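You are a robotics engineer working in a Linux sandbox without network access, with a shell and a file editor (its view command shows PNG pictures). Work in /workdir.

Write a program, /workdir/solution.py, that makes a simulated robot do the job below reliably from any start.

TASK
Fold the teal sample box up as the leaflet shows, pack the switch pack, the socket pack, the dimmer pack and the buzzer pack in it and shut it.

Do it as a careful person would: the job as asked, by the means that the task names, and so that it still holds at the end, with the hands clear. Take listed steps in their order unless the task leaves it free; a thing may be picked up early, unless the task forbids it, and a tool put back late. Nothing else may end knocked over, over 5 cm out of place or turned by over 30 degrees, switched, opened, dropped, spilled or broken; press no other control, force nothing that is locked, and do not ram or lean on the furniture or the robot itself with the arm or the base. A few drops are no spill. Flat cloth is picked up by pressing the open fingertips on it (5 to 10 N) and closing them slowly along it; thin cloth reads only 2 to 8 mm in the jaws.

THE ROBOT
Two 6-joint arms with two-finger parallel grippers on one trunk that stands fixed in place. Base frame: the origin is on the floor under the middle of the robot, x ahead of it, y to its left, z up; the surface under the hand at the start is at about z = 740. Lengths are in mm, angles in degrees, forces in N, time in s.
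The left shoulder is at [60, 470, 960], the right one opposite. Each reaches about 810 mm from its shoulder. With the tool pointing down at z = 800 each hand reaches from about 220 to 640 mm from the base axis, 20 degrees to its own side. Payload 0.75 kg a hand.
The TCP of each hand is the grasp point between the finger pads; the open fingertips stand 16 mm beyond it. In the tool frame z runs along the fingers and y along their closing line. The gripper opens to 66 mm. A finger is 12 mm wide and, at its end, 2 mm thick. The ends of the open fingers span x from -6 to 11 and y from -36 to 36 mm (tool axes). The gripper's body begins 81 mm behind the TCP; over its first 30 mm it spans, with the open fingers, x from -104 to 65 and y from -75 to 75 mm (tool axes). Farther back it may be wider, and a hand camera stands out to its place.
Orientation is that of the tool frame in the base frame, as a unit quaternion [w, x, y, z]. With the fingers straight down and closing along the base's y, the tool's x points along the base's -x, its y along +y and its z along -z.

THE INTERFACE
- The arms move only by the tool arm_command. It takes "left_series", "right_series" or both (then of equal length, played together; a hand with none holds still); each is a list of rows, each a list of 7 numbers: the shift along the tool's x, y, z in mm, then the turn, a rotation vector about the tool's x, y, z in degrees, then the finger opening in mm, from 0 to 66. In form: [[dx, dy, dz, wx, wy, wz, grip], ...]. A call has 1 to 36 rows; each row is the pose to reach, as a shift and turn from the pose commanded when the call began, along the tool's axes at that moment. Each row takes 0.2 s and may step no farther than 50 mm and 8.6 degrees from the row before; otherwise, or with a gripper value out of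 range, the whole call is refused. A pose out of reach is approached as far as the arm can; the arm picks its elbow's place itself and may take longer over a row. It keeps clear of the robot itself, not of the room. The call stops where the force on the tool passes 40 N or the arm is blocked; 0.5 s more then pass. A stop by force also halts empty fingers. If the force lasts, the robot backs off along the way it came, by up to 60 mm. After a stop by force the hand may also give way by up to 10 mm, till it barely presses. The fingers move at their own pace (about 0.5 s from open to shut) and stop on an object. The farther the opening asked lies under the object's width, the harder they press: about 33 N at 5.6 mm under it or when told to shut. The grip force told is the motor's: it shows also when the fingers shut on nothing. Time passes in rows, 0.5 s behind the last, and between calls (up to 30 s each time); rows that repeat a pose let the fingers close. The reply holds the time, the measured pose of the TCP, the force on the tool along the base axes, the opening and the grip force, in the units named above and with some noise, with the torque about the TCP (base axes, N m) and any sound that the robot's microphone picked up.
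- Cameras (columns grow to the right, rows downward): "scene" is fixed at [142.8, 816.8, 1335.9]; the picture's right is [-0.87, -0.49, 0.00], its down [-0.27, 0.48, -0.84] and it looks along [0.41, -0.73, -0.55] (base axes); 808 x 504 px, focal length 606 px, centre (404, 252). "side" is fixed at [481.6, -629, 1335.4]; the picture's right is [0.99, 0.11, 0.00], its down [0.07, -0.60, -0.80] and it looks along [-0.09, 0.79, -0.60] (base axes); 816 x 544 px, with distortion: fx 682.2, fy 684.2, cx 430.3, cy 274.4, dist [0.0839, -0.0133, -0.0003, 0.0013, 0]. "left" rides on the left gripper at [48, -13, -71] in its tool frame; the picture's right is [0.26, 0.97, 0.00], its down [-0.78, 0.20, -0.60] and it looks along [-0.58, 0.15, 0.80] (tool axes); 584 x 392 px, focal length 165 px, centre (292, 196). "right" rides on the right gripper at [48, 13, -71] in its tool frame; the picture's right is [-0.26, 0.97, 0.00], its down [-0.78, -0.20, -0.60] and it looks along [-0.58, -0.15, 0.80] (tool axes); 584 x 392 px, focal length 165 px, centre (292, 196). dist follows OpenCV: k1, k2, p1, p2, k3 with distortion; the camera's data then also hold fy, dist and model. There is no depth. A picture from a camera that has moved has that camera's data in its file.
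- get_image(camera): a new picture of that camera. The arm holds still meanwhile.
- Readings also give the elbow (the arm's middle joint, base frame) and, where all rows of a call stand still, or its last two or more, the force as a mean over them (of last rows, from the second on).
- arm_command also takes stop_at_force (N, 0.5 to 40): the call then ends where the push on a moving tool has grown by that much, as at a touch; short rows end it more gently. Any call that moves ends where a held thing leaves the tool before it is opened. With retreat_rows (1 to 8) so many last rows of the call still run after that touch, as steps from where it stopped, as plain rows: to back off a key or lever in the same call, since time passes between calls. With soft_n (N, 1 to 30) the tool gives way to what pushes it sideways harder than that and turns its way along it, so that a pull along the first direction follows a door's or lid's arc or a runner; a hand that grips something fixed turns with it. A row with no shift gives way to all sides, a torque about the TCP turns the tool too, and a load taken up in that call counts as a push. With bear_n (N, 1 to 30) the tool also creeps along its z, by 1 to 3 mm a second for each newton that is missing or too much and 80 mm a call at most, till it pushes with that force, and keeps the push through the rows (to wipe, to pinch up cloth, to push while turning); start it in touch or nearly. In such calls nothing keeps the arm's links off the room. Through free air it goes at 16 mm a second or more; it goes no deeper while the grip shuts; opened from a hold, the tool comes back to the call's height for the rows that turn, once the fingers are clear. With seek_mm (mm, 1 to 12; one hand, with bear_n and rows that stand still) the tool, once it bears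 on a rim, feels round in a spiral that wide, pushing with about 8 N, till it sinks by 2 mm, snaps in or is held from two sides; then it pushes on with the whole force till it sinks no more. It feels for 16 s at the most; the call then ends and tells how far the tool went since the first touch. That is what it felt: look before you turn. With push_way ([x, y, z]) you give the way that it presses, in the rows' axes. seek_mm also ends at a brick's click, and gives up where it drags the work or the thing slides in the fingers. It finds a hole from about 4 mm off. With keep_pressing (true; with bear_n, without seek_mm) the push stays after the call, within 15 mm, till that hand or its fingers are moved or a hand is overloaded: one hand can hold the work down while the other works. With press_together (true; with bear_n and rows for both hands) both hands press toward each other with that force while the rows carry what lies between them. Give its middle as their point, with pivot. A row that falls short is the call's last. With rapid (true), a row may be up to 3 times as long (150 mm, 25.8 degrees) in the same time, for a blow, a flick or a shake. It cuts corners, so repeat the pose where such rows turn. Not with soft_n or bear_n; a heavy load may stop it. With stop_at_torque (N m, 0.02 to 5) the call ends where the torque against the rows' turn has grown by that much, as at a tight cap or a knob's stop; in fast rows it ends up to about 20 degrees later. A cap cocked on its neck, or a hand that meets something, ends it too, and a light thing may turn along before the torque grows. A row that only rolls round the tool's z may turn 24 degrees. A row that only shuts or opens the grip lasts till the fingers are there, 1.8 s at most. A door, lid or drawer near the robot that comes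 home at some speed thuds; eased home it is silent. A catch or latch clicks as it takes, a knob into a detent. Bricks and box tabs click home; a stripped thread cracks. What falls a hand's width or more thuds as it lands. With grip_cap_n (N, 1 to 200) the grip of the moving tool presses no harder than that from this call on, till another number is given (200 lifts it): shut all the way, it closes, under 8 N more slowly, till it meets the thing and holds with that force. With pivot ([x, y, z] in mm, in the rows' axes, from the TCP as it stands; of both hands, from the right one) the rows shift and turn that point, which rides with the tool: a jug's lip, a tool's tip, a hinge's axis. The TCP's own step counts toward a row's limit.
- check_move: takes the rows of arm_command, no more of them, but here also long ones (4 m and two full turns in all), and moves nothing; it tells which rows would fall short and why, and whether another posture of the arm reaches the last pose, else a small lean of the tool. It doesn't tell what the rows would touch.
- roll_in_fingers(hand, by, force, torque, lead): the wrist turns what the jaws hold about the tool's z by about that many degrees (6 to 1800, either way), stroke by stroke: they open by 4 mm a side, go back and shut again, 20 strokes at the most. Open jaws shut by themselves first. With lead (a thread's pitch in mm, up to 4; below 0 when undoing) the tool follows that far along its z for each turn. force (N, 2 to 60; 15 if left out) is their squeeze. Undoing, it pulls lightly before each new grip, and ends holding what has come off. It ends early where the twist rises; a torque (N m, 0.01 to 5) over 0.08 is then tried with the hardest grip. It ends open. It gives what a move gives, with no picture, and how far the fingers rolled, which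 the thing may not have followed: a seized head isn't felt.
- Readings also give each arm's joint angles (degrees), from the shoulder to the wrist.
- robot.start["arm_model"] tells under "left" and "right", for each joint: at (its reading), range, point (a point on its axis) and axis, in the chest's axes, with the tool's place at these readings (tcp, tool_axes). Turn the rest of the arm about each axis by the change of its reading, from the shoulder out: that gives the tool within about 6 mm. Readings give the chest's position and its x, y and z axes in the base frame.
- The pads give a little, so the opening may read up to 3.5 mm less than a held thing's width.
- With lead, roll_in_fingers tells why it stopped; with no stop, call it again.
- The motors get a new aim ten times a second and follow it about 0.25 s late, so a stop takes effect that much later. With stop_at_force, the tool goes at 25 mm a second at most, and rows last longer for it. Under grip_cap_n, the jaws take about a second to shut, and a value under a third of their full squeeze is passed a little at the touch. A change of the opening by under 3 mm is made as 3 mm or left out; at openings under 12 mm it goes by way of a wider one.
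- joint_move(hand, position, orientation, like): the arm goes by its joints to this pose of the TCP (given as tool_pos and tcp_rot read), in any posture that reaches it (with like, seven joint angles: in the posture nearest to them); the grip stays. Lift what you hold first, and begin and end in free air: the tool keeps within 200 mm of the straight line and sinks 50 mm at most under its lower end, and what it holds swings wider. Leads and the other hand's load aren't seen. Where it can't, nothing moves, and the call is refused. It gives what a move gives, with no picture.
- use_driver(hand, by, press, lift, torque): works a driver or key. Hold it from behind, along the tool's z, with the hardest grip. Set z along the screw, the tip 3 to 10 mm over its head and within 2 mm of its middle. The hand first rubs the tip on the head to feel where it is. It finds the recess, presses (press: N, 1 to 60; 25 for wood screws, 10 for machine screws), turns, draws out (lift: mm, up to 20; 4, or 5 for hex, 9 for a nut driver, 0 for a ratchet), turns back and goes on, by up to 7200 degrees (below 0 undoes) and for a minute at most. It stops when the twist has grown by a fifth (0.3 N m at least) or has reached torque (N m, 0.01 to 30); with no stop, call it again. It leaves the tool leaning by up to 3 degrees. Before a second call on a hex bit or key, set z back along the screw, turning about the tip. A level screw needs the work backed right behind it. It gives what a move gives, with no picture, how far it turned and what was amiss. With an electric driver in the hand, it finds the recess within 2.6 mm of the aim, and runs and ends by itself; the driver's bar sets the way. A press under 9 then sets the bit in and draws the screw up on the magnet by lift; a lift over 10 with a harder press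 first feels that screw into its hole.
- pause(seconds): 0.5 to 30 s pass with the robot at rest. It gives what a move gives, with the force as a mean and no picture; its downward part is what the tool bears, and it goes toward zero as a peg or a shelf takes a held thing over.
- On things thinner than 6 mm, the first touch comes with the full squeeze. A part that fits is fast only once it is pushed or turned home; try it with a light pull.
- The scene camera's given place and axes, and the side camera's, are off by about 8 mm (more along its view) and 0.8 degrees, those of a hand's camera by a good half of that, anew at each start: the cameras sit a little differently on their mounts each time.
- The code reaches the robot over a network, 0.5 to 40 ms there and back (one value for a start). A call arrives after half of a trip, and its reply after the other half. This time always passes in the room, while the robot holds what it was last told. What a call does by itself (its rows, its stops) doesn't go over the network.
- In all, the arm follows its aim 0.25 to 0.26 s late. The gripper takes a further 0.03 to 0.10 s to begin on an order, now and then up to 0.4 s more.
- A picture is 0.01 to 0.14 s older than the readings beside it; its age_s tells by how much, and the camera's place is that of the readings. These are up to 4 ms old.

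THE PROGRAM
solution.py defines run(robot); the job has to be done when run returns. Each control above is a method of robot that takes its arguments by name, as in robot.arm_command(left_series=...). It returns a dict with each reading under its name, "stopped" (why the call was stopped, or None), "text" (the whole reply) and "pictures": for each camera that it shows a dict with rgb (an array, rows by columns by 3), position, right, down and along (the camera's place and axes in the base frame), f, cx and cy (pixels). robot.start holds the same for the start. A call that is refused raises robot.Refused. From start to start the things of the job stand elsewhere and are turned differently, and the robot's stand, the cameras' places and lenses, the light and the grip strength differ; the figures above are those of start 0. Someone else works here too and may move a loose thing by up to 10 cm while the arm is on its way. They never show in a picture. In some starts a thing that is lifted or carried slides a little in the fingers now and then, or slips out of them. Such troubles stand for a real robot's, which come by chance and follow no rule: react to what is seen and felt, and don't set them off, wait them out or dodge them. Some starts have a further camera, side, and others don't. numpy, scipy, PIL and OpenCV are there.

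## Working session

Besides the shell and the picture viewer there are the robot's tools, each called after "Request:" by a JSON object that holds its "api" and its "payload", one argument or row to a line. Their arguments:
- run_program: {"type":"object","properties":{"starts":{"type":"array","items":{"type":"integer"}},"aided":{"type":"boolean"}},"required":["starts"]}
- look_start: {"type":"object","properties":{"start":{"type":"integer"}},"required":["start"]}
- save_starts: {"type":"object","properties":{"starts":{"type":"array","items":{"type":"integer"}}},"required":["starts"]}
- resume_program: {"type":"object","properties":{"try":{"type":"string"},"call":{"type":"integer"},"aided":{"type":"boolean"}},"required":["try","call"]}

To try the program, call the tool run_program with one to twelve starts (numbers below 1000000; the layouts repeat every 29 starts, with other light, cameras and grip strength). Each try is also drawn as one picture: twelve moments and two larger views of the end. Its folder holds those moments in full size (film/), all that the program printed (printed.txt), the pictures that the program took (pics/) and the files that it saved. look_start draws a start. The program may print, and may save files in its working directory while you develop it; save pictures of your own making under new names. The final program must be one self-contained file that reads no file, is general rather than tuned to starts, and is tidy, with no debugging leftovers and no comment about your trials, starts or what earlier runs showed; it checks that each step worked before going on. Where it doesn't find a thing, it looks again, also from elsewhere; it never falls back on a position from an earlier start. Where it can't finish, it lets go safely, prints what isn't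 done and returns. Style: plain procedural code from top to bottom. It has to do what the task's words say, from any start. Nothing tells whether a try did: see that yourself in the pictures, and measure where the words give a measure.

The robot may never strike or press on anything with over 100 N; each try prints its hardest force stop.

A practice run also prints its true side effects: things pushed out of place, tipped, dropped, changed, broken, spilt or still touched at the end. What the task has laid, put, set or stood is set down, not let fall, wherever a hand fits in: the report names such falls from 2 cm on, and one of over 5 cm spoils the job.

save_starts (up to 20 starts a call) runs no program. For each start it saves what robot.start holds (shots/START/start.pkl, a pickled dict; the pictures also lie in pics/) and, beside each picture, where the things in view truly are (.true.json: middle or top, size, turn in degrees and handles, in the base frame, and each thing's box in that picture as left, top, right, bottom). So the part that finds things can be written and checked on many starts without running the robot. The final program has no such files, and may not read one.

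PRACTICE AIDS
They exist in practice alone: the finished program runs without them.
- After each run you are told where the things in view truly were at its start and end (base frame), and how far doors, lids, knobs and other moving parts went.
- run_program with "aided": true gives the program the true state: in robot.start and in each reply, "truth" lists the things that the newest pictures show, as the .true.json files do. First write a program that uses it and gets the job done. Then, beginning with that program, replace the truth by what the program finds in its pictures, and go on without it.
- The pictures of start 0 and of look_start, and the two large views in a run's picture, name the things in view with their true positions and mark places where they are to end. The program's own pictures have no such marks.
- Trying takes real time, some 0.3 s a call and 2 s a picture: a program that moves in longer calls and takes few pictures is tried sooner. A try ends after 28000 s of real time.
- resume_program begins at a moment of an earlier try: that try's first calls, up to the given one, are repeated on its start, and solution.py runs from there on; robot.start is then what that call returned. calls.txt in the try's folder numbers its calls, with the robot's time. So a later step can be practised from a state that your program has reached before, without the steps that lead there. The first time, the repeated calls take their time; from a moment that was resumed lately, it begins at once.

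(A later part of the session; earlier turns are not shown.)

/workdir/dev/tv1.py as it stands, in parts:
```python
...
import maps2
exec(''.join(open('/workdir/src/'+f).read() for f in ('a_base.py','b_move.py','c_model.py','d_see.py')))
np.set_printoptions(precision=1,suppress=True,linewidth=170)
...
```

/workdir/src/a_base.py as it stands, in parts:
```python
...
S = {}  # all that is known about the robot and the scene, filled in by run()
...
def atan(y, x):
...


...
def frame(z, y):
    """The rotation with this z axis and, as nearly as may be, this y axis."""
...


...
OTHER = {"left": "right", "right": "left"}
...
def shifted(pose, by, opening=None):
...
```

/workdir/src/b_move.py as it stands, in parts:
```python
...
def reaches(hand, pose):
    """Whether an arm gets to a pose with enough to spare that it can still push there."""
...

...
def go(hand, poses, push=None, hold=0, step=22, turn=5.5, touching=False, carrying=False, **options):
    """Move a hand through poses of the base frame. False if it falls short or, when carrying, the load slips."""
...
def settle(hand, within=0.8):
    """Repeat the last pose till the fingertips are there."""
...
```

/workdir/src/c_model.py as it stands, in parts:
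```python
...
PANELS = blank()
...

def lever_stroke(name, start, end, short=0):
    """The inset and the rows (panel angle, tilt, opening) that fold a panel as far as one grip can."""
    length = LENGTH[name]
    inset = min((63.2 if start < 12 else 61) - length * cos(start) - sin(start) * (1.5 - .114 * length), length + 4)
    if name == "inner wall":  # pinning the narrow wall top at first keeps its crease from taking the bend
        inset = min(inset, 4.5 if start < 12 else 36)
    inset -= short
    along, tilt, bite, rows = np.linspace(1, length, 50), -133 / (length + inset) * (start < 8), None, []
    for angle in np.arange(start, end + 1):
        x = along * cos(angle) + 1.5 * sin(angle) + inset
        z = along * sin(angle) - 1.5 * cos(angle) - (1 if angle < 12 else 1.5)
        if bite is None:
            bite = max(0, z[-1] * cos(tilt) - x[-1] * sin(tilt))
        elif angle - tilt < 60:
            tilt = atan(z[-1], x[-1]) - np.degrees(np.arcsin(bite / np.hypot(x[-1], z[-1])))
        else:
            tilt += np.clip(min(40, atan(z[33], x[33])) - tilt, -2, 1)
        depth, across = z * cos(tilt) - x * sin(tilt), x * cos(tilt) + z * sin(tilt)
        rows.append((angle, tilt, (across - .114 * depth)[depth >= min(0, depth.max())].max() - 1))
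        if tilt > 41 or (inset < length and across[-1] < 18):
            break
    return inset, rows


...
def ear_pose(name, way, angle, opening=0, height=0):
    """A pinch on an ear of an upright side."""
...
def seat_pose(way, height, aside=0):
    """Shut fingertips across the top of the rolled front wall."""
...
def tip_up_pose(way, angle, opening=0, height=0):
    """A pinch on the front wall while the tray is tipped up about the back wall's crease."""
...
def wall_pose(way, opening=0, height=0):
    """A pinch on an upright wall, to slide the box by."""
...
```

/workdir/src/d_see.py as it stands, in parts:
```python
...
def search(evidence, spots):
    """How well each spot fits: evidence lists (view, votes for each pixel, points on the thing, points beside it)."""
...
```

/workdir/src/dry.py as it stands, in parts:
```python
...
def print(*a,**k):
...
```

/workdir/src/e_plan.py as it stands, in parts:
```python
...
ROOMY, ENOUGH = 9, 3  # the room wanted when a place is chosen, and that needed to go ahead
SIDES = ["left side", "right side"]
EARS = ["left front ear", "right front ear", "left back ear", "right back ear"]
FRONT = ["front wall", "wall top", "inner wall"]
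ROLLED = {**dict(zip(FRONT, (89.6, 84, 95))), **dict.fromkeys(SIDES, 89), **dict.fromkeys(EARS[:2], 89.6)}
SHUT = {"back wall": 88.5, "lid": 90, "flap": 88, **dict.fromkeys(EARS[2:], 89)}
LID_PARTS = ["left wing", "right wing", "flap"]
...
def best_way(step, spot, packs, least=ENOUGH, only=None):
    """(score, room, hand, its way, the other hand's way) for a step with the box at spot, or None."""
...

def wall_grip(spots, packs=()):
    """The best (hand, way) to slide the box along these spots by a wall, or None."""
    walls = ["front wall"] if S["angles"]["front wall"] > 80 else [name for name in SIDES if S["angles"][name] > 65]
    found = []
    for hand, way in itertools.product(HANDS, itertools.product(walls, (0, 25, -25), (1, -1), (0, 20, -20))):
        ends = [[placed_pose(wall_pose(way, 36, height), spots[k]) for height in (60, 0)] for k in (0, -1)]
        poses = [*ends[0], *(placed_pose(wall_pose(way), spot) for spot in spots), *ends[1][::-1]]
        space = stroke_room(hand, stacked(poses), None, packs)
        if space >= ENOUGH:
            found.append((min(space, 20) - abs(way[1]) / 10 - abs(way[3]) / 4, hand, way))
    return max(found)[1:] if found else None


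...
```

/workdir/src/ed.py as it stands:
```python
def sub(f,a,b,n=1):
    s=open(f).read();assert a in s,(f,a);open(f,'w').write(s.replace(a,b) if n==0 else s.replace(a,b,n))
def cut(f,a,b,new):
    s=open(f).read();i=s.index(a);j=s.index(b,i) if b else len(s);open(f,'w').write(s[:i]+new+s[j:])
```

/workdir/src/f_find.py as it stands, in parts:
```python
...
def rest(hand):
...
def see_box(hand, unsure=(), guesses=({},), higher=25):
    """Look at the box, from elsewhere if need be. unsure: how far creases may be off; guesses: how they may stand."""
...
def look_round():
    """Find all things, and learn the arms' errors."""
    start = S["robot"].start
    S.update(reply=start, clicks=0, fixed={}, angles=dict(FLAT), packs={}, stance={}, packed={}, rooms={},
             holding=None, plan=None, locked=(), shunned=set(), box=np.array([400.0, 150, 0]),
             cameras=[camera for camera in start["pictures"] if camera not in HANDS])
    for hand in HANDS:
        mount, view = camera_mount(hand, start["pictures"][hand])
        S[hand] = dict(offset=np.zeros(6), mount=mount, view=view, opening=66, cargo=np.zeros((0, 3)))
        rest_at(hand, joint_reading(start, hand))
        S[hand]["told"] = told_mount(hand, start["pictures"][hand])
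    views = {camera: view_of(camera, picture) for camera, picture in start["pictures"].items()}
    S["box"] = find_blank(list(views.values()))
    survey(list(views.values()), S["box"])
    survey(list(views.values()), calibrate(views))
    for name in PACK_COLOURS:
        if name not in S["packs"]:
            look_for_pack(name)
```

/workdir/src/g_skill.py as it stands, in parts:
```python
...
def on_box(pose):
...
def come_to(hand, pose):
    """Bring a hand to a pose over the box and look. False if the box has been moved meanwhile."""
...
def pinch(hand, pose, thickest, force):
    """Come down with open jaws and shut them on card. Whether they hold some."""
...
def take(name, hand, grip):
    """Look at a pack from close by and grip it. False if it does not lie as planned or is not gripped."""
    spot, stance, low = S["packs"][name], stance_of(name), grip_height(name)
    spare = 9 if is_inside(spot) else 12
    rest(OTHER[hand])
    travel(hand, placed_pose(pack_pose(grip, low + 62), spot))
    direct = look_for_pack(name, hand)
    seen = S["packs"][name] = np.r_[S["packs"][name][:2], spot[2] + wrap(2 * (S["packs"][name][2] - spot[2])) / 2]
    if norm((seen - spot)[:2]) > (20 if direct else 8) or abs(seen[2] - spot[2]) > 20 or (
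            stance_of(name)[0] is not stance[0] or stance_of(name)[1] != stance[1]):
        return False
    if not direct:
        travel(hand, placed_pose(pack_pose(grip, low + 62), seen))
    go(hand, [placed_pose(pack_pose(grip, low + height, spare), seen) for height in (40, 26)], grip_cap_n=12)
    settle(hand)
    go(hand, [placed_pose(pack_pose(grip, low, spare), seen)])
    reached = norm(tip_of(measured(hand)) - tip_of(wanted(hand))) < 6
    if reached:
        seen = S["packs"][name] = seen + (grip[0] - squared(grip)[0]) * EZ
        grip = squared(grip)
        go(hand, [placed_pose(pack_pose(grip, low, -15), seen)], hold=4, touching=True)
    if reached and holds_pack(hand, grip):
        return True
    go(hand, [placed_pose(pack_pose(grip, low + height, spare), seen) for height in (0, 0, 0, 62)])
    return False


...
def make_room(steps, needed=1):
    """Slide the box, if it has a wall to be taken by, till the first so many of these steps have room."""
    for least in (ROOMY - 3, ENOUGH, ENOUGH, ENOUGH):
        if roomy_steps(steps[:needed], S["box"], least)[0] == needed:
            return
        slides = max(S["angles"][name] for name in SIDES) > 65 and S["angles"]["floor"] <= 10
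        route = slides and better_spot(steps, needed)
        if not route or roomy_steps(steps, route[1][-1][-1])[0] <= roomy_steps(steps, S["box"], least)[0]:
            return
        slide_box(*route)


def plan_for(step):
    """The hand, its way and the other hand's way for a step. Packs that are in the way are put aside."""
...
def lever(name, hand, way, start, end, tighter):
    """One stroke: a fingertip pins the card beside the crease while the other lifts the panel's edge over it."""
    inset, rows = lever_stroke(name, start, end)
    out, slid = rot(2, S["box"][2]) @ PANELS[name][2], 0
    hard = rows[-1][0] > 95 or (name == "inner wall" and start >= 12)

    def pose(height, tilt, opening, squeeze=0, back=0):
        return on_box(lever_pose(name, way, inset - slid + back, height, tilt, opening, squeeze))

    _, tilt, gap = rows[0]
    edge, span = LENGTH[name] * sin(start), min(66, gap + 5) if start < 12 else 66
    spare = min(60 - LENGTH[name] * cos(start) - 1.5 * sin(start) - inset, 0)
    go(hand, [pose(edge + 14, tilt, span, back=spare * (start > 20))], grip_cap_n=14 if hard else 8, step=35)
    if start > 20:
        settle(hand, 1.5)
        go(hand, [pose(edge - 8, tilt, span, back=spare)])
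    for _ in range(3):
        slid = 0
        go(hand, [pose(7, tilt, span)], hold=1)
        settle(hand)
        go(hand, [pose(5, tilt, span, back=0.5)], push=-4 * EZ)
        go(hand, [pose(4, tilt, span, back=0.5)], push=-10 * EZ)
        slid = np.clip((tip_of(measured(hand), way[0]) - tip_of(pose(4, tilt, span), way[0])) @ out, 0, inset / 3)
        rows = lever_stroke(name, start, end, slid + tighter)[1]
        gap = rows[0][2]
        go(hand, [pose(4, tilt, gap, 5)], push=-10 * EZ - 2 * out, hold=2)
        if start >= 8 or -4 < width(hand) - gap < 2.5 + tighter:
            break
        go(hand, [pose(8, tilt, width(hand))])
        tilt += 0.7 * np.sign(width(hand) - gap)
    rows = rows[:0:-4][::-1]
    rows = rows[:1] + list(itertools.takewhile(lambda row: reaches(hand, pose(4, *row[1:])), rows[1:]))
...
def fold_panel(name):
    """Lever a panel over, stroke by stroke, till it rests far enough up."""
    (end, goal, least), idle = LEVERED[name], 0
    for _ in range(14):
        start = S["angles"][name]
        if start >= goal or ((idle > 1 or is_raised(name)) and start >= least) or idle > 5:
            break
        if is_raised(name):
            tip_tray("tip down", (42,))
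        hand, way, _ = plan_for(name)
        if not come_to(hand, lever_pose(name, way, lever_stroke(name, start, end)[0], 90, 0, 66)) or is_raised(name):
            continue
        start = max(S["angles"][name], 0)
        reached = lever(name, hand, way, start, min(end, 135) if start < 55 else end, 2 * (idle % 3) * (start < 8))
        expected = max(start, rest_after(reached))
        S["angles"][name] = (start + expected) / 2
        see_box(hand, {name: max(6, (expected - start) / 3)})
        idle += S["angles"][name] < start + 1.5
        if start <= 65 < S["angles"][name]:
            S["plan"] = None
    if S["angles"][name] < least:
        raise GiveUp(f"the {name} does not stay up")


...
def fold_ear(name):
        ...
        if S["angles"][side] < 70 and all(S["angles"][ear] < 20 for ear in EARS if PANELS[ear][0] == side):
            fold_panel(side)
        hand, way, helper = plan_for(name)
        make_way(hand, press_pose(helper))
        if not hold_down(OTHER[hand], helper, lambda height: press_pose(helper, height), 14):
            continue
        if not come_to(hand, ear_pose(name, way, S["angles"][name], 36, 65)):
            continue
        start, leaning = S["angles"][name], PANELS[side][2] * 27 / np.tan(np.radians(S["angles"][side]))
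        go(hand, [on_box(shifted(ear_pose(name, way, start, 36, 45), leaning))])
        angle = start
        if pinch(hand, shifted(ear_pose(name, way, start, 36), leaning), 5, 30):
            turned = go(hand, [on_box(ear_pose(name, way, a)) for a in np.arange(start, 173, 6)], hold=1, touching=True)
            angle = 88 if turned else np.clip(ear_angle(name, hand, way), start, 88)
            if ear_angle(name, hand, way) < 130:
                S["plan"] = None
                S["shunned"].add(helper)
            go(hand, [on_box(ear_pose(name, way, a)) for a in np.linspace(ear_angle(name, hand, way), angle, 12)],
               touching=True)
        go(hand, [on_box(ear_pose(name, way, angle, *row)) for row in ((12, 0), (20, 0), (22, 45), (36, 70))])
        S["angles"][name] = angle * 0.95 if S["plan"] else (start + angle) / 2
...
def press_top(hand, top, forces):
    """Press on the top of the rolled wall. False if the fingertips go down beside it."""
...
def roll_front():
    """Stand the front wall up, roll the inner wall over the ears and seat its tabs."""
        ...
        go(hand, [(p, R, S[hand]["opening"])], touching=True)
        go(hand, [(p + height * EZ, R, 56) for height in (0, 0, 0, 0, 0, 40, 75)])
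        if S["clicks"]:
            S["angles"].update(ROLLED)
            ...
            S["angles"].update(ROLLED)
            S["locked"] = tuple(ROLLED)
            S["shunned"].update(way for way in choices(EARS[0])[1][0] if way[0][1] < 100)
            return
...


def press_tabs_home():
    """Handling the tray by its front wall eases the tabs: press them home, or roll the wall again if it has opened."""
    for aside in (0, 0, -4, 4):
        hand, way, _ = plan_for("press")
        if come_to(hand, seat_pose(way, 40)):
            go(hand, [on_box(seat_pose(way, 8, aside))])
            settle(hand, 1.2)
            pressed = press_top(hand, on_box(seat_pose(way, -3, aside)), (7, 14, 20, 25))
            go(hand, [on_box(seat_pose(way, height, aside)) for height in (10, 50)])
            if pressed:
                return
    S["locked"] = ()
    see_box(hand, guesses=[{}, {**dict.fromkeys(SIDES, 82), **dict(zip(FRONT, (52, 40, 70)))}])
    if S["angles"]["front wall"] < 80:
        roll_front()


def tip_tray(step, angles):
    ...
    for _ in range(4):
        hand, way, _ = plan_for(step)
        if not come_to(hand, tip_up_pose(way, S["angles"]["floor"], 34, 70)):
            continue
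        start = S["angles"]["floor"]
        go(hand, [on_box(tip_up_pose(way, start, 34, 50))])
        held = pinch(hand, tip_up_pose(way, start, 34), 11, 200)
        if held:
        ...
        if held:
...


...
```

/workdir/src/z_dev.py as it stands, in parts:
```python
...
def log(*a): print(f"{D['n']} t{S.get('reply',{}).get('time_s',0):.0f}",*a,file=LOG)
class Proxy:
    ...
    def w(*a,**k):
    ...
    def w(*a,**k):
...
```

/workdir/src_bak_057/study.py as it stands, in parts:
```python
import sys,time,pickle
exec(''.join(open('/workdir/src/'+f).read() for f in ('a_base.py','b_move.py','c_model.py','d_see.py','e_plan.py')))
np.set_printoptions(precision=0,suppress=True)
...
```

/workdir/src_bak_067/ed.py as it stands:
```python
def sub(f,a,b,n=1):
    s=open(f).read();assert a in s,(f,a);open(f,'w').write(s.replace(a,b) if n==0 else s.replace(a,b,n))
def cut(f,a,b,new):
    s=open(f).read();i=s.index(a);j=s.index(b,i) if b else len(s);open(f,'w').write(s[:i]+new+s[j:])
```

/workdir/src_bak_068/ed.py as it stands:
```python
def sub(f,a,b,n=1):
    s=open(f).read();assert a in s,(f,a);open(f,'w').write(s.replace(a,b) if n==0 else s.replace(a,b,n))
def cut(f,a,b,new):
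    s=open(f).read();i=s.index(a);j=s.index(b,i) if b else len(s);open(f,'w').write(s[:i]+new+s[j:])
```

```bash
cd /workdir/src; cat > /tmp/e.py <<'EOF'
from ed import *
sub('c_model.py','def lever_stroke(name, start, end, short=0):','def lever_stroke(name, start, end, short=0, steepest=40):')
sub('c_model.py','np.clip(min(40, atan(z[33], x[33])) - tilt, -2, 1)','np.clip(min(steepest, atan(z[33], x[33])) - tilt, -2, 1)')
sub('g_skill.py','''    _, tilt, gap = rows[0]
''','''    _, tilt, gap = rows[0]
    steepest = next((lean for lean in (40, 35, 30) if reaches(hand, pose(4, lean + 1, 30))), 26)
''')
sub('g_skill.py','lever_stroke(name, start, end, slid + tighter)[1]','lever_stroke(name, start, end, slid + tighter, steepest)[1]')
sub('g_skill.py','if start <= 65 < S["angles"][name]:','if start <= GRIPPABLE < S["angles"][name]:')
sub('g_skill.py','for name in SIDES) > 65 and','for name in SIDES) > GRIPPABLE and')
sub('e_plan.py','''    walls = ["front wall"] if S["angles"]["front wall"] > 80 else [name for name in SIDES if S["angles"][name] > 65]
''','''    walls = [name for name in SIDES if S["angles"][name] > GRIPPABLE]
    walls = ["front wall"] if S["angles"]["front wall"] > 80 else walls
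''')
sub('e_plan.py','''SIDES = ["left side"''','''GRIPPABLE = 55  # from this angle on, upright jaws can take the box by a side
SIDES = ["left side"''')
sub('e_plan.py','''def wall_grip(spots, packs=()):''','''def leaning(name):
    """How far the middle of a wall stands out over its foot, as a shift in the box frame."""
    return PANELS[name][2] * 27 / np.tan(np.radians(S["angles"][name]))


def wall_grip(spots, packs=()):''')
sub('g_skill.py','''        start, leaning = S["angles"][name], PANELS[side][2] * 27 / np.tan(np.radians(S["angles"][side]))
        go(hand, [on_box(shifted(ear_pose(name, way, start, 36, 45), leaning))])
        angle = start
        if pinch(hand, shifted(ear_pose(name, way, start, 36), leaning), 5, 30):
''','''        start = angle = S["angles"][name]
        go(hand, [on_box(shifted(ear_pose(name, way, start, 36, 45), leaning(side)))])
        if pinch(hand, shifted(ear_pose(name, way, start, 36), leaning(side)), 5, 30):
''')
sub('g_skill.py','''        rest(OTHER[hand])
        if not come_to(hand, wall_pose(way, 36, 65)):
            return
        go(hand, [on_box(wall_pose(way, 36, 50))])
        if pinch(hand, wall_pose(way, 36), 12, 25):
''','''        mind_tabs()
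        rest(OTHER[hand])
        if not come_to(hand, wall_pose(way, 36, 65)):
            return
        go(hand, [on_box(shifted(wall_pose(way, 36, 50), leaning(way[0])))])
        S["pinches"] += 1
        if pinch(hand, shifted(wall_pose(way, 36), leaning(way[0])), 12, 25):
''')
# tabs
sub('g_skill.py','''def press_tabs_home():
    """Handling the tray by its front wall eases the tabs: press them home, or roll the wall again if it has opened."""
    for aside in (0, 0, -4, 4):
        hand, way, _ = plan_for("press")
        if come_to(hand, seat_pose(way, 40)):
            go(hand, [on_box(seat_pose(way, 8, aside))])
            settle(hand, 1.2)
            pressed = press_top(hand, on_box(seat_pose(way, -3, aside)), (7, 14, 20, 25))
            go(hand, [on_box(seat_pose(way, height, aside)) for height in (10, 50)])
            if pressed:
                return
    S["locked"] = ()
    see_box(hand, guesses=[{}, {**dict.fromkeys(SIDES, 82), **dict(zip(FRONT, (52, 40, 70)))}])
    if S["angles"]["front wall"] < 80:
        roll_front()
''','''def press_tabs(hand, way, aside=0):
    """Press the front wall's tabs home with one hand. Whether it bore on the wall's top."""
    rest(OTHER[hand])
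    if not come_to(hand, seat_pose(way, 40)):
        return False
    go(hand, [on_box(seat_pose(way, 8, aside))])
    settle(hand, 1.2)
    pressed = press_top(hand, on_box(seat_pose(way, -3, aside)), (7, 14, 20, 25))
    go(hand, [on_box(seat_pose(way, height, aside)) for height in (10, 50)])
    S["pinches"] *= not pressed
    return pressed


def mind_tabs():
    """Each pinch on the front wall eases its tabs: after a few, press them home if a hand can where the box is."""
    way = S["locked"] and S["pinches"] >= 3 and S["angles"]["floor"] < 5 and best_way("press", S["box"], S["packs"])
    if way:
        press_tabs(*way[2:4])


def press_tabs_home():
    """Press the front wall's tabs home, or roll the wall again if it has opened."""
    for aside in (0, 0, -4, 4):
        hand, way, _ = plan_for("press")
        if S["locked"] and press_tabs(hand, way, aside):
            return
    S["locked"] = ()
    see_box(hand, guesses=[{}, SPRUNG])
    if S["angles"]["front wall"] < 80:
        roll_front()
''')
sub('g_skill.py','''            S["locked"] = tuple(ROLLED)
''','''            S.update(locked=tuple(ROLLED), pinches=3)
''')
sub('g_skill.py','''        hand, way, _ = plan_for(step)
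        if not come_to(hand, tip_up_pose(way, S["angles"]["floor"], 34, 70)):
            continue
        start = S["angles"]["floor"]
''','''        mind_tabs()
        hand, way, _ = plan_for(step)
        if not come_to(hand, tip_up_pose(way, S["angles"]["floor"], 34, 70)):
            continue
        start = S["angles"]["floor"]
        S["pinches"] += 1
''')
sub('e_plan.py','''SHUT = {''','''SPRUNG = {**dict(zip(FRONT, (53, 44, 69))), **dict.fromkeys(SIDES, 83)}  # the front wall once its tabs have come out
SHUT = {''')
sub('f_find.py','holding=None, plan=None, locked=(), shunned','holding=None, plan=None, locked=(), pinches=0, shunned')
EOF
PYTHONPATH=. python3 /tmp/e.py; awk 'length>120{print FILENAME": "FNR}' [a-h]_*.py; ls /workdir; ls /workdir/runs | tail -14
```

```text
dev
pics
runs
shots
solution.py
src
src_bak_052
src_bak_056
src_bak_057
src_bak_059
src_bak_061
src_bak_063
src_bak_064
src_bak_065
src_bak_067
src_bak_068
start0
tmp
067_start1025
067_start1026
068_start1018
068_start1022
068_start1023
068_start1027
068_start1028
068_start1029
068_start1030
068_start1031
068_start1032
068_start1033
068_start1034
068_start1035
```

```bash
cd /workdir; grep -n "WT=\|STEP\|better_spot\|tip_tray:.*\|track" runs/068_start1028/log.txt | awk '/STEP 7/{f=1} f' | grep -v "^.*lever" | cut -c1-190 | grep "WT=\|STEP\|better" | head -60
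```

```text
624:481 t787 STEP 7 fold the back wall up
630:484 t791  better_spot ([], [array([320., 100.,  -0.])]) 0.9s
639:490 t805 pinch:1778 l +[1 -70 17] -[1 -61 17] e1.7 w8.5 F17 | 335 158 y12 z2 t0 WT=81 IW=99 
641:492 t809 slide_box:1894 l +[2 -80 91] -[2 -50 92] e2.4 w30.5 F8 | 324 101 y-1 z2 t0 WT=80 
643:493 t809  track left d[0.5 -1.4 -0.5] at 321.2 99.3 -0.4 n76 s0.92 WT=84/80 IW=95/99
644:493 t809  better_spot ([], [array([320., 100.,   0.])]) 0.5s
648:496 t816  track left d[-0.3 -1.4 0.3] at 320.9 97.9 -0.0 n111 s0.84 WT=84/80 IW=95/99
653:501 t830 tip_tray:2217 l +[1 -63 17] -[1 -71 17] e1.9 w8.2 F17 | 324 98 y-1 z4 t1 LB=84 RB=87 WT=77 IW=104 BW=34 
654:502 t833 tip_tray:2219 l +[1 -49 90] -[1 -83 90] e1.9 w34.2 F8 | 324 98 y-1 z1 t0 WT=75 
656:503 t833  track left d[0.6 -4.5 -0.6] at 321.5 93.4 -0.7 n77 s0.79 LB=80/84 WT=84/75 IW=95/104
657:503 t833  track left d[0.7 -4.4 -0.6] at 321.6 93.5 -0.6 n70 s0.69 LB=80/84 WT=84/75 IW=95/104 BW=24/33
658:503 t833 STEP 8 fold the lid's wings and flap
681:503 t833  better_spot (['switch pack', 'dimmer pack'], [array([470., -40.,  30.])]) 5.6s
721:536 t891  track right d[-1.8 1.0 0.8] at 319.7 94.4 0.1 n57 s0.71 WT=84/75 IW=95/104
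729:544 t903 slide_box:1894 r +[-26 -52 94] -[-27 -82 94] e2.2 w30.4 F8 | 471 -38 y30 z1 t0 WT=74 
730:545 t903  track right d[3.7 -0.6 0.2] at 471.4 -42.2 30.3 n71 s0.61 LB=78/84 WT=84/74 IW=95/105
731:545 t903  track right d[3.7 -0.6 0.2] at 471.4 -42.2 30.3 n71 s0.61 LB=78/84 WT=84/74 IW=95/105
735:547 t909  track right d[1.1 -1.1 0.1] at 472.5 -43.3 30.4 n74 s0.78 LB=79/84 RB=82/87 WT=84/74 IW=95/105
740:552 t918 tip_tray:2219 r +[-31 16 168] -[-31 41 145] e1.9 w34.2 F29 | 466 -30 y30 z41 t35 WT=73 BW=35 
743:553 t918  track right d[-1.9 2.3 -0.1] at 470.6 -41.1 30.3 n85 s0.83 WT=84/73 IW=95/106
744:553 t918  track right d[-1.8 1.7 0.0] at 470.7 -41.6 30.4 n87 s0.88 WT=84/73 IW=95/106
745:553 t918  track right d[-1.4 1.7 -0.0] at 471.0 -41.6 30.4 n70 s0.71 LB=79/84 RB=82/87 WT=84/73 IW=95/106
752:557 t932  track left d[-3.7 -5.8 -0.8] at 467.0 -47.4 29.6 n125 s0.81 WT=84/73
765:568 t948  track left d[1.8 5.8 0.6] at 468.8 -41.5 30.1 n127 s0.81 WT=84/73 LW=1/0~3.1
769:570 t951  track left d[2.3 -0.4 0.1] at 471.1 -41.9 30.3 n126 s0.86 WT=84/73 IW=95/106 LW=-1/-1~2.7
775:572 t955  track left d[-2.8 0.2 -0.2] at 468.2 -41.7 30.1 n129 s0.83 WT=84/73
788:583 t970  track left d[0.6 0.3 0.0] at 468.9 -41.4 30.1 n129 s0.84 WT=84/73 LW=3/1~2.9
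803:595 t987  track left d[0.2 -0.4 0.0] at 469.0 -41.8 30.1 n125 s0.81 WT=84/73 LW=30/29~0.8
820:609 t1006  track left d[0.4 0.3 -0.1] at 469.4 -41.5 30.0 n123 s0.83 WT=84/73 LW=67/67~0.4
838:624 t1026  track left d[1.4 -2.3 -1.3] at 470.9 -43.8 28.8 n150 s0.83 WT=84/73 LW=95/96~0.3
844:626 t1029  track left d[4.3 1.5 -0.0] at 475.1 -42.3 28.8 n127 s0.84 WT=84/73
855:635 t1043  track left d[-5.1 -3.4 -0.4] at 470.0 -45.7 28.4 n141 s0.96 WT=84/73 RW=-1/0~1.7
875:652 t1064  track left d[-0.0 -0.0 0.9] at 470.0 -45.7 29.3 n144 s0.97 WT=84/73 RW=-1/0~1.8
898:672 t1086  track left d[0.4 -1.0 0.9] at 470.4 -46.6 30.2 n137 s0.91 WT=84/73 RW=1/1~2.0
921:692 t1109  track left d[0.6 0.3 1.1] at 471.0 -46.4 31.3 n133 s0.88 WT=84/73 RW=3/4~2.3
944:712 t1132  track left d[0.0 -0.3 0.7] at 471.1 -46.7 32.0 n134 s0.89 WT=84/73 RW=30/30~1.0
961:726 t1152  track left d[0.5 0.0 0.5] at 471.5 -46.7 32.6 n132 s0.89 WT=84/73 RW=76/76~0.4
978:740 t1170  track left d[-0.4 -0.1 -0.0] at 471.1 -46.8 32.5 n112 s0.80 WT=84/73 RW=95/95~0.3
984:742 t1174  track left d[-3.8 0.2 -0.7] at 467.3 -46.6 31.8 n114 s0.81 WT=84/73
995:751 t1187  track left d[3.9 1.8 0.7] at 471.2 -44.7 32.5 n140 s0.77 WT=84/73 FL=21/26~1.9
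1001:753 t1189  track left d[0.9 -1.5 -0.1] at 472.1 -46.3 32.4 n111 s0.72 WT=84/73
1019:769 t1207  track left d[-0.7 1.2 0.1] at 471.4 -45.1 32.5 n152 s0.83 WT=84/73 FL=48/51~1.1
1025:771 t1209  track left d[-0.4 -0.8 -0.1] at 471.0 -45.9 32.4 n119 s0.74 WT=84/73
1041:785 t1226  track left d[0.5 0.2 -0.1] at 471.5 -45.6 32.4 n143 s0.76 WT=84/73 FL=55/59~1.1
1047:787 t1228  track left d[-0.2 -1.2 -0.1] at 471.4 -46.8 32.3 n117 s0.71 WT=84/73
1062:800 t1244  track left d[-0.4 1.5 0.0] at 470.9 -45.3 32.3 n154 s0.79 WT=84/73 FL=61/63~0.9
1069:803 t1254  track right d[2.5 -0.7 -0.1] at 473.4 -46.0 32.2 n65 s0.79 WT=84/73 IW=95/106
1075:808 t1261 tip_tray:2217 r +[-27 -63 18] -[-27 -71 18] e3.9 w8.2 F7 | 475 -44 y32 z2 t0 WT=72 IW=108 
1076:809 t1264 tip_tray:2219 r +[-28 -50 92] -[-28 -84 92] e2.8 w34.3 F8 | 483 -56 y35 z24 t19 LS=86 RS=86 LF=87 RF=87 FW=71 WT=44 IW=70 BW=31 
```

```bash
cd /workdir/src; cat > /tmp/e.py <<'EOF'
from ed import *
sub('g_skill.py','if S["locked"] and press_tabs(hand, way, aside):','if press_tabs(hand, way, aside):')
EOF
PYTHONPATH=. python3 /tmp/e.py; cat /tmp/lev.py; cd /workdir; python3 /tmp/lev.py 068 2>&1 | tail -70 | cut -c1-170
```

```text
import re,sys,glob
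sys.path.insert(0,'.')
H={'left side':(0,-1,84,50,'LS'),'right side':(0,1,84,50,'RS'),'inner wall':(1,-1,126,49,'IW'),'left wing':(0,-1,80,40,'LW'),'right wing':(0,1,80,40,'RW'),'flap':(1,1,247,42,'FL')}
for run in sys.argv[1:]:
  for d in sorted(glob.glob(f'/workdir/runs/{run}*/log.txt')):
    L=open(d,errors='ignore').read().split('\n');name=None;T={};cur=None;out=[]
    for l in L:
        m=re.search(r'plan_for (.*?) \(',l)
        if m: name=m.group(1)
        if 'track' not in l:
            for k,v in re.findall(r' ([A-Z]{2,3})=(-?\d+)',l): T[k]=int(v)
        m=re.search(r'^(\d+) t\d+ lever:(\d+) (.) \+\[(.*?)\] -\[(.*?)\] e(\S+) w(\S+) F(\d+)',l)
        if m and name in H:
            ax,sg,hg,ln,sh=H[name];a=[float(x) for x in m.group(4).split()];b=[float(x) for x in m.group(5).split()]
            if a[ax]*sg>b[ax]*sg: a,b=b,a
            ln_=int(m.group(2))
            if cur is None: cur=dict(n=m.group(1),start=T.get(sh,0),base=ln_,txt='')
            k=ln_-cur['base']
            if k==7: cur['txt']+=f" in{hg-a[ax]*sg:.0f} z{a[2]:.0f}"
            if k==8: cur['txt']+=f"/{hg-a[ax]*sg:.0f} out{b[ax]*sg-hg-ln:.0f} w{m.group(7)}"
            if k==14: cur['txt']+=f" top{T.get(sh,0)}"
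            if k==21:
                if cur['start']<8: out.append(f"{cur['n']} {sh}{m.group(3)}{cur['txt']}")
                cur=None
    print(d.split('/')[-2],' | '.join(out))
068_start1018 
068_start1022 
068_start1023 
068_start1027 
068_start1028 
068_start1029 
068_start1030 
068_start1031 
068_start1032 
068_start1033 
068_start1034 
068_start1035 
```

```bash
cd /workdir; cat > /tmp/lev2.py <<'EOF'
import re,sys,glob
H={'left side':'LS','right side':'RS','inner wall':'IW','left wing':'LW','right wing':'RW','flap':'FL'}
for run in sys.argv[1:]:
  for d in sorted(glob.glob(f'/workdir/runs/{run}*/log.txt')):
    name=None;T={};seq={};inl=False
    for l in open(d,errors='ignore'):
        m=re.search(r'plan_for (.*?) \(',l)
        if m: name=m.group(1)
        if ' track' not in l:
            for k,v in re.findall(r' ([A-Z]{2,3})=(-?\d+)',l): T[k]=int(v)
        m=re.search(r' lever:\d+ (.)',l)
        if m: inl=m.group(1)
        elif inl and ' track' in l:
            seq.setdefault(H[name]+inl,[]).append(T.get(H[name],0));inl=False
    print(d.split('/')[-2][4:],' '.join(k+':'+','.join(map(str,v)) for k,v in seq.items()))
EOF
python3 /tmp/lev2.py 066 068; sed -n 855,943p runs/068_start1028/log.txt | cut -c1-150 | grep -v "free_path\|plan_for"
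```

```text
start58 LSl:0,22,36,51,72,78,80 RSl:15,30,49,74,80,82 IWl:12,18,28,42,57 LWl:27,51,76,96 RWl:29,77,98 FLl:30,52,63
start59 RSl:23,39,72,77,79,81,82 LSl:5,25,38,71,75,80,81,82 IWl:11,21,44,57 LWl:0,0,28,50,76,95 RWl:14,48,79,96 FLl:0,0,29,53
start61 LSl:23,40,76,81,82 RSl:22,36,53,72,77,78,81,81 IWr:15,25,41,57 LWl:0,26,50,72,96 RWl:32,80,97 FLl:29,51,63
start63 LSl:22,38,69,69,74,76,78 RSl:0,23,41,71,76,80,81 IWl:18,32,48 LWl:28,54,75,97 RWl:0,16,40,83,98 FLl:30,52,63
start65 RSl:23,37,70,78,80,82 LSl:22,36,70,79,80,81 IWl:14,31,47 LWl:28,54,79,96 RWl:18,46,78,97 FLl:30,54,62
start66 LSl:22,35,51,69,70,70,78,79 RSl:21,36,73,79,80,81 IWl:13,27,44,61 LWl:29,77,96 RWl:29,79,96 FLl:28,48,60
start68 LSl:22,36,69,74,76,80,81 RSl:24,40,71,76,81,83 IWl:13,27,40,55 LWl:28,71,96 RWl:28,56,87,98 FLl:30,53,61
start69 LSl:23,38,71,77,80,80,81 RSl:23,38,71,76,78,80,81 IWl:8,19,36,52 LWl:28,51,75,97 RWl:18,51,80,98 FLl:29,53,62
start70 RSl:22,38,71,79,80 LSl:21,36,69,77,81,81,82 IWl:14,30,48 LWl:27,51,76,94 RWl:18,49,77,97 FLl:28,56,62
start71 RSl:0,23,41,74,80,81 LSl:21,38,70,76,80,81,81 IWl:12,27,50 LWl:0,0,0,0,0,14,35,74,95 RWl:20,47,80,97 FLl:6,32,54,61
start73 LSl:22,36,73,79,80,80 RSl:21,36,54,73,78,80,80 IWl:10,25,43 LWl:28,45,73,93,98,100 RWl:13,38,49,82,97 FLl:0,0,0,0,0,4,30,59
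start74 LSl:21,34,49,72,79,81,82 RSl:23,40,70,78,79,81 IWl:9,26,46 LWl:6,33,76,96 RWl:25,52,80,98 FLl:5,31,59
start1018 LSl:22,39,70,77,80,81,81 RSl:12,30,45,71,78,79,81 IWr:16,29,41,54 LWl:0,3,30,68,94,98 RWl:30,80,96 FLl:6,33,61
start1022 RSl:23,39,72,78,79,80 LSl:23,39,69,78,81 IWl:15,29,46,56 LWl:28,55,81,96 RWl:9,34,83,98 FLl:5,31,54,60
start1023 LSl:20,33,47,69,73,74,74,74 RSl:0,24,40,71,76,79,80 IWl:1,8,21,38 LWl:28,73,94,98 RWl:12,34,83,97 FLl:4,32,61
start1027 RSl:23,37,70,76,78,80,81 LSl:7,27,47,70,78,80,80,80 IWl:15,31,52 LWl:26,48,74,96 RWl:30,80,97 FLl:14,37,62
start1028 RSl:23,38,71,78,80,80 LSl:0,22,35,55,70,75,80,80,81 IWl:17,28,42,57 LWl:0,1,29,68,96 RWl:0,0,0,4,30,76,95 FLl:26,51,59,63
start1029 LSl:22,37,52,71,78,80,81 RSl:23,40,71,79,81 IWl:17,28,46,57 LWl:28,55,75,97 RWl:30,81,96 FLl:29,49,62
start1030 LSl:23,38,71,78,79,80 RSl:22,36,52,75,79,80,81 IWl:8,23,39,58 LWl:0,0,27,49,75,94 RWl:21,49,81,97 FLl:0,0,3,31,57
start1031 LSl:22,35,50,78,81,80,82 RSl:24,40,72,76,79,80,82,83 IWl:15,29,42,56 LWl:27,48,73,95 RWl:31,77,96 FLl:30,50,62
start1032 LSl:23,45,71,75,78,80,81,82 RSl:24,41,72,79,80,81 IWl:12,21,35,62 LWl:29,56,83,98 RWl:23,48,81,98 FLl:29,51,63
start1033 LSl:5,25,38,69,74,77,78,79 RSl:6,27,46,71,78,79,80,81 IWl:13,28,47 LWl:28,77,94 RWl:15,45,82,96 FLl:0,7,33,58
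start1034 RSl:21,36,54,74,80,81,82 LSl:23,39,71,76,78,81,82 IWl:16,29,46,60 LWl:28,76,94 RWl:20,48,78,96 FLl:29,53,60
start1035 LSl:18,33,50,70,78,81,82 RSl:23,39,71,76,79,80,80 IWl:13,27,44 LWl:28,52,72,93,98 RWl:14,39,81,98 FLl:8,36,62
635 t1043  track left d[-5.1 -3.4 -0.4] at 470.0 -45.7 28.4 n141 s0.96 WT=84/73 RW=-1/0~1.7
635 t1043  track left None
636 t1045 lever:1975 l +[125 198 13] -[59 198 15] e1.2 w66.0 F7 |  
637 t1046 lever:1981 l +[125 195 5] -[59 195 7] e2.2 w66.0 F14 |  
638 t1046 settle:335 l +[125 197 3] -[59 197 6] e1.3 w66.0 F18 |  
639 t1047 settle:335 l +[124 199 2] -[58 199 5] e2.6 w66.0 F19 |  
640 t1048 settle:335 l +[125 196 6] -[59 197 9] e1.8 w66.0 F8 |  
641 t1049 lever:1983 l +[122 199 -1] -[56 199 2] e4.1 w66.0 F13 | 467 -33 y29 z40 t34 
642 t1049 lever:1984 l +[122 199 -1] -[56 199 2] e3.5 w66.0 F21 |  
643 t1050 lever:1988 l +[122 199 -1] -[56 199 2] e3.2 w65.5 F17 |  
644 t1051 lever:1991 l +[122 197 6] -[59 197 9] e1.2 w63.0 F8 |  
645 t1052 lever:1981 l +[124 197 5] -[58 197 7] e0.8 w66.0 F20 |  
646 t1053 lever:1983 l +[123 199 1] -[57 199 2] e3.6 w65.9 F7 |  
647 t1054 lever:1984 l +[123 199 0] -[57 199 2] e2.9 w65.8 F17 |  
648 t1055 lever:1988 l +[119 199 0] -[57 199 2] e2.8 w62.2 F17 |  
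649 t1059 lever:1994 l +[92 200 32] -[57 199 3] e5.6 w45.7 F19 |  
650 t1061 lever:2002 l +[109 199 25] -[57 199 2] e2.9 w56.6 F15 |  
651 t1064 lever:2002 l +[126 197 90] -[60 197 90] e1.6 w66.0 F7 |  
652 t1064  crept 0.1 -0.6 -0.1
652 t1064  track left d[-0.0 -0.0 0.9] at 470.0 -45.7 29.3 n144 s0.97 WT=84/73 RW=-1/0~1.8
652 t1064  track left None
653 t1066 lever:1975 l +[124 198 15] -[58 199 17] e3.4 w66.0 F5 |  
654 t1067 lever:1981 l +[124 198 5] -[58 198 8] e1.2 w66.0 F6 |  
655 t1068 settle:335 l +[125 198 5] -[59 198 7] e1.1 w66.0 F16 |  
656 t1068 settle:335 l +[125 198 4] -[59 197 6] e1.0 w66.0 F9 |  
657 t1069 settle:335 l +[123 199 1] -[57 199 4] e3.8 w66.0 F8 |  
658 t1070 lever:1983 l +[121 200 -1] -[55 200 2] e5.0 w66.0 F5 | 467 -33 y30 z40 t34 
659 t1070 lever:1984 l +[121 200 -1] -[56 200 2] e4.4 w66.0 F17 |  
660 t1071 lever:1988 l +[121 200 -1] -[56 200 2] e3.8 w65.5 F22 |  
661 t1072 lever:1991 l +[122 196 4] -[59 196 6] e2.2 w63.0 F9 | 467 -34 y30 z40 t34 
662 t1073 lever:1981 l +[125 197 6] -[59 196 8] e1.1 w66.0 F20 |  
663 t1074 settle:335 l +[123 198 4] -[57 198 5] e2.0 w66.0 F7 |  
664 t1075 settle:335 l +[125 195 7] -[59 195 9] e2.5 w66.0 F12 |  
665 t1076 settle:335 l +[124 197 6] -[58 196 8] e0.9 w66.0 F3 |  
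666 t1076 lever:1983 l +[123 199 1] -[58 200 2] e3.7 w66.0 F7 |  
667 t1077 lever:1984 l +[123 199 1] -[57 200 2] e3.1 w65.9 F14 |  
668 t1078 lever:1988 l +[120 199 0] -[58 200 2] e3.4 w62.2 F20 |  
669 t1082 lever:1994 l +[92 200 32] -[57 200 3] e5.4 w46.1 F19 |  
670 t1084 lever:2002 l +[108 199 24] -[58 199 2] e3.1 w54.7 F15 |  
671 t1086 lever:2002 l +[124 196 91] -[59 196 91] e1.3 w65.3 F8 |  
672 t1086  crept 0.0 -0.9 -0.2
672 t1086  track left d[0.4 -1.0 0.9] at 470.4 -46.6 30.2 n137 s0.91 WT=84/73 RW=1/1~2.0
672 t1086  track left None
673 t1089 lever:1975 l +[124 197 16] -[58 198 18] e3.9 w65.3 F6 |  
674 t1090 lever:1981 l +[125 195 6] -[60 195 8] e2.7 w65.3 F14 |  
675 t1090 settle:335 l +[124 198 3] -[58 198 6] e1.7 w65.3 F6 |  
676 t1091 settle:335 l +[125 197 4] -[60 197 6] e1.2 w65.3 F11 |  
677 t1092 settle:335 l +[124 196 6] -[59 196 8] e1.3 w65.3 F9 |  
678 t1092 lever:1983 l +[122 199 -1] -[57 200 2] e4.3 w65.3 F17 | 467 -34 y31 z40 t34 
679 t1093 lever:1984 l +[122 199 -1] -[57 200 2] e3.7 w65.3 F18 |  
680 t1094 lever:1988 l +[121 199 -1] -[57 200 2] e3.4 w64.8 F25 |  
681 t1095 lever:1991 l +[122 197 4] -[60 197 7] e1.2 w62.3 F8 |  
682 t1096 lever:1981 l +[124 198 4] -[58 198 5] e1.8 w66.0 F19 |  
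683 t1097 settle:335 l +[123 196 6] -[57 196 8] e1.3 w66.0 F9 |  
684 t1098 settle:335 l +[126 196 8] -[60 196 9] e3.4 w66.0 F10 |  
685 t1098 settle:335 l +[123 198 4] -[58 199 6] e2.1 w66.0 F6 |  
686 t1099 lever:1983 l +[122 201 0] -[56 201 2] e5.2 w66.0 F8 |  
687 t1100 lever:1984 l +[122 201 -0] -[56 201 2] e4.6 w66.0 F15 |  
688 t1101 lever:1988 l +[119 201 -1] -[56 201 2] e5.0 w62.8 F16 |  
689 t1105 lever:1994 l +[93 201 34] -[56 201 3] e6.4 w48.4 F22 | RW=4 
690 t1107 lever:2002 l +[109 199 26] -[56 200 2] e4.1 w57.8 F20 |  
691 t1109 lever:2002 l +[125 197 90] -[59 197 90] e0.2 w65.9 F8 |  
692 t1109  crept 0.3 -0.6 -0.2
692 t1109  track left d[0.6 0.3 1.1] at 471.0 -46.4 31.3 n133 s0.88 WT=84/73 RW=3/4~2.3
692 t1109  track left None
693 t1112 lever:1975 l +[125 198 14] -[59 199 16] e1.7 w65.9 F6 |  
694 t1112 lever:1981 l +[124 196 4] -[58 196 6] e0.9 w65.9 F5 |  
695 t1113 settle:335 l +[124 199 3] -[58 200 5] e3.0 w65.9 F19 |  
696 t1114 settle:335 l +[125 194 7] -[59 194 9] e3.8 w65.9 F6 |  
697 t1115 settle:335 l +[124 198 4] -[58 198 6] e1.3 w65.9 F19 |  
698 t1116 lever:1983 l +[122 199 -1] -[57 200 2] e4.1 w66.0 F7 |  
699 t1116 lever:1984 l +[122 199 -1] -[57 199 2] e3.4 w65.9 F17 |  
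700 t1117 lever:1988 l +[122 199 -1] -[57 199 2] e3.2 w65.4 F13 |  
701 t1118 lever:1991 l +[122 196 5] -[59 196 8] e1.3 w62.9 F8 | 468 -35 y32 z40 t34 
702 t1119 lever:1981 l +[122 196 5] -[57 196 7] e2.1 w65.9 F19 |  
703 t1120 settle:335 l +[123 197 5] -[57 197 7] e0.9 w65.9 F8 |  
704 t1121 settle:335 l +[126 196 7] -[60 195 9] e2.7 w65.9 F6 |  
705 t1121 settle:335 l +[123 199 3] -[57 200 5] e3.3 w65.9 F7 |  
706 t1122 lever:1983 l +[122 201 0] -[57 201 2] e5.0 w65.9 F8 |  
707 t1123 lever:1984 l +[122 201 0] -[57 201 2] e4.6 w65.9 F16 |  
708 t1124 lever:1988 l +[120 201 0] -[56 201 2] e4.6 w63.8 F14 |  
709 t1128 lever:1994 l +[99 201 36] -[61 200 3] e4.2 w49.7 F19 | RW=65 
710 t1130 lever:2002 l +[113 200 27] -[62 200 3] e4.7 w56.5 F12 | RW=30 
711 t1132 lever:2002 l +[126 197 92] -[60 197 92] e2.7 w66.0 F8 |  
712 t1132  crept 0.1 -0.8 -0.2
```

```bash
cd /workdir; cat > /tmp/lev3.py <<'EOF'
import re,sys,glob,numpy as np
H={'left side':(0,-1,84,50.2,'LS'),'right side':(0,1,84,50.2,'RS'),'inner wall':(1,-1,126,49,'IW'),'left wing':(0,-1,79.7,42,'LW'),'right wing':(0,1,79.7,42,'RW'),'flap':(1,1,247,42,'FL')}
rows=[]
for run in sys.argv[1:]:
  for d in sorted(glob.glob(f'/workdir/runs/{run}*/log.txt')):
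    name=None;T={};cur=[];st=0
    for l in open(d,errors='ignore'):
        m=re.search(r'plan_for (.*?) \(',l)
        if m: name=m.group(1)
        if ' track' not in l:
            for k,v in re.findall(r' ([A-Z]{2,3})=(-?\d+)',l): T[k]=int(v)
        m=re.search(r'^(\d+) t\d+ lever:(\d+) (.) \+\[(.*?)\] -\[(.*?)\] e(\S+) w(\S+) F(\d+)',l)
        if m:
            ax,sg,hg,ln,sh=H[name];a=[float(x) for x in m.group(4).split()];b=[float(x) for x in m.group(5).split()]
            roll=1
            if a[ax]*sg>b[ax]*sg: a,b=b,a;roll=-1
            if not cur: st=T.get(sh,0)
            cur.append((int(m.group(1)),hg-a[ax]*sg,a[2],b[ax]*sg-hg-ln,b[2],float(m.group(7)),int(m.group(8)),T.get(sh,0),roll))
        elif cur and ' track' in l:
            if st<8:
                k=next((i for i in range(2,len(cur)) if cur[i][4]>20),None)
                if k: rows.append((d.split('/')[-2][4:].replace('start',''),sh,cur[k-1],cur[k],T.get(sh,0),(k-5)//5,cur[k-2]))
            cur=[]
for ok in (0,1):
    print('OK' if ok else 'FAIL')
    for s,sh,p,q,res,tries,pp in rows:
        if (res>=9)==ok and sh!='IW' and (not ok or sh in('LW','FL')): print(f"{s:>4} {sh}{p[8]:+d} n{p[0]} t{tries} A {pp[1]:.0f}>{p[1]:.0f}>{q[1]:.0f} z{p[2]:.0f} B {pp[3]:.0f}>{p[3]:.0f} z{p[4]:.0f} w{p[5]:.1f}>{q[5]:.1f} top{q[7]} res{res}")
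EOF
python3 /tmp/lev3.py 066 068 | paste - - | column -t -s$'\t'
```

```text
bash: column: command not found
```

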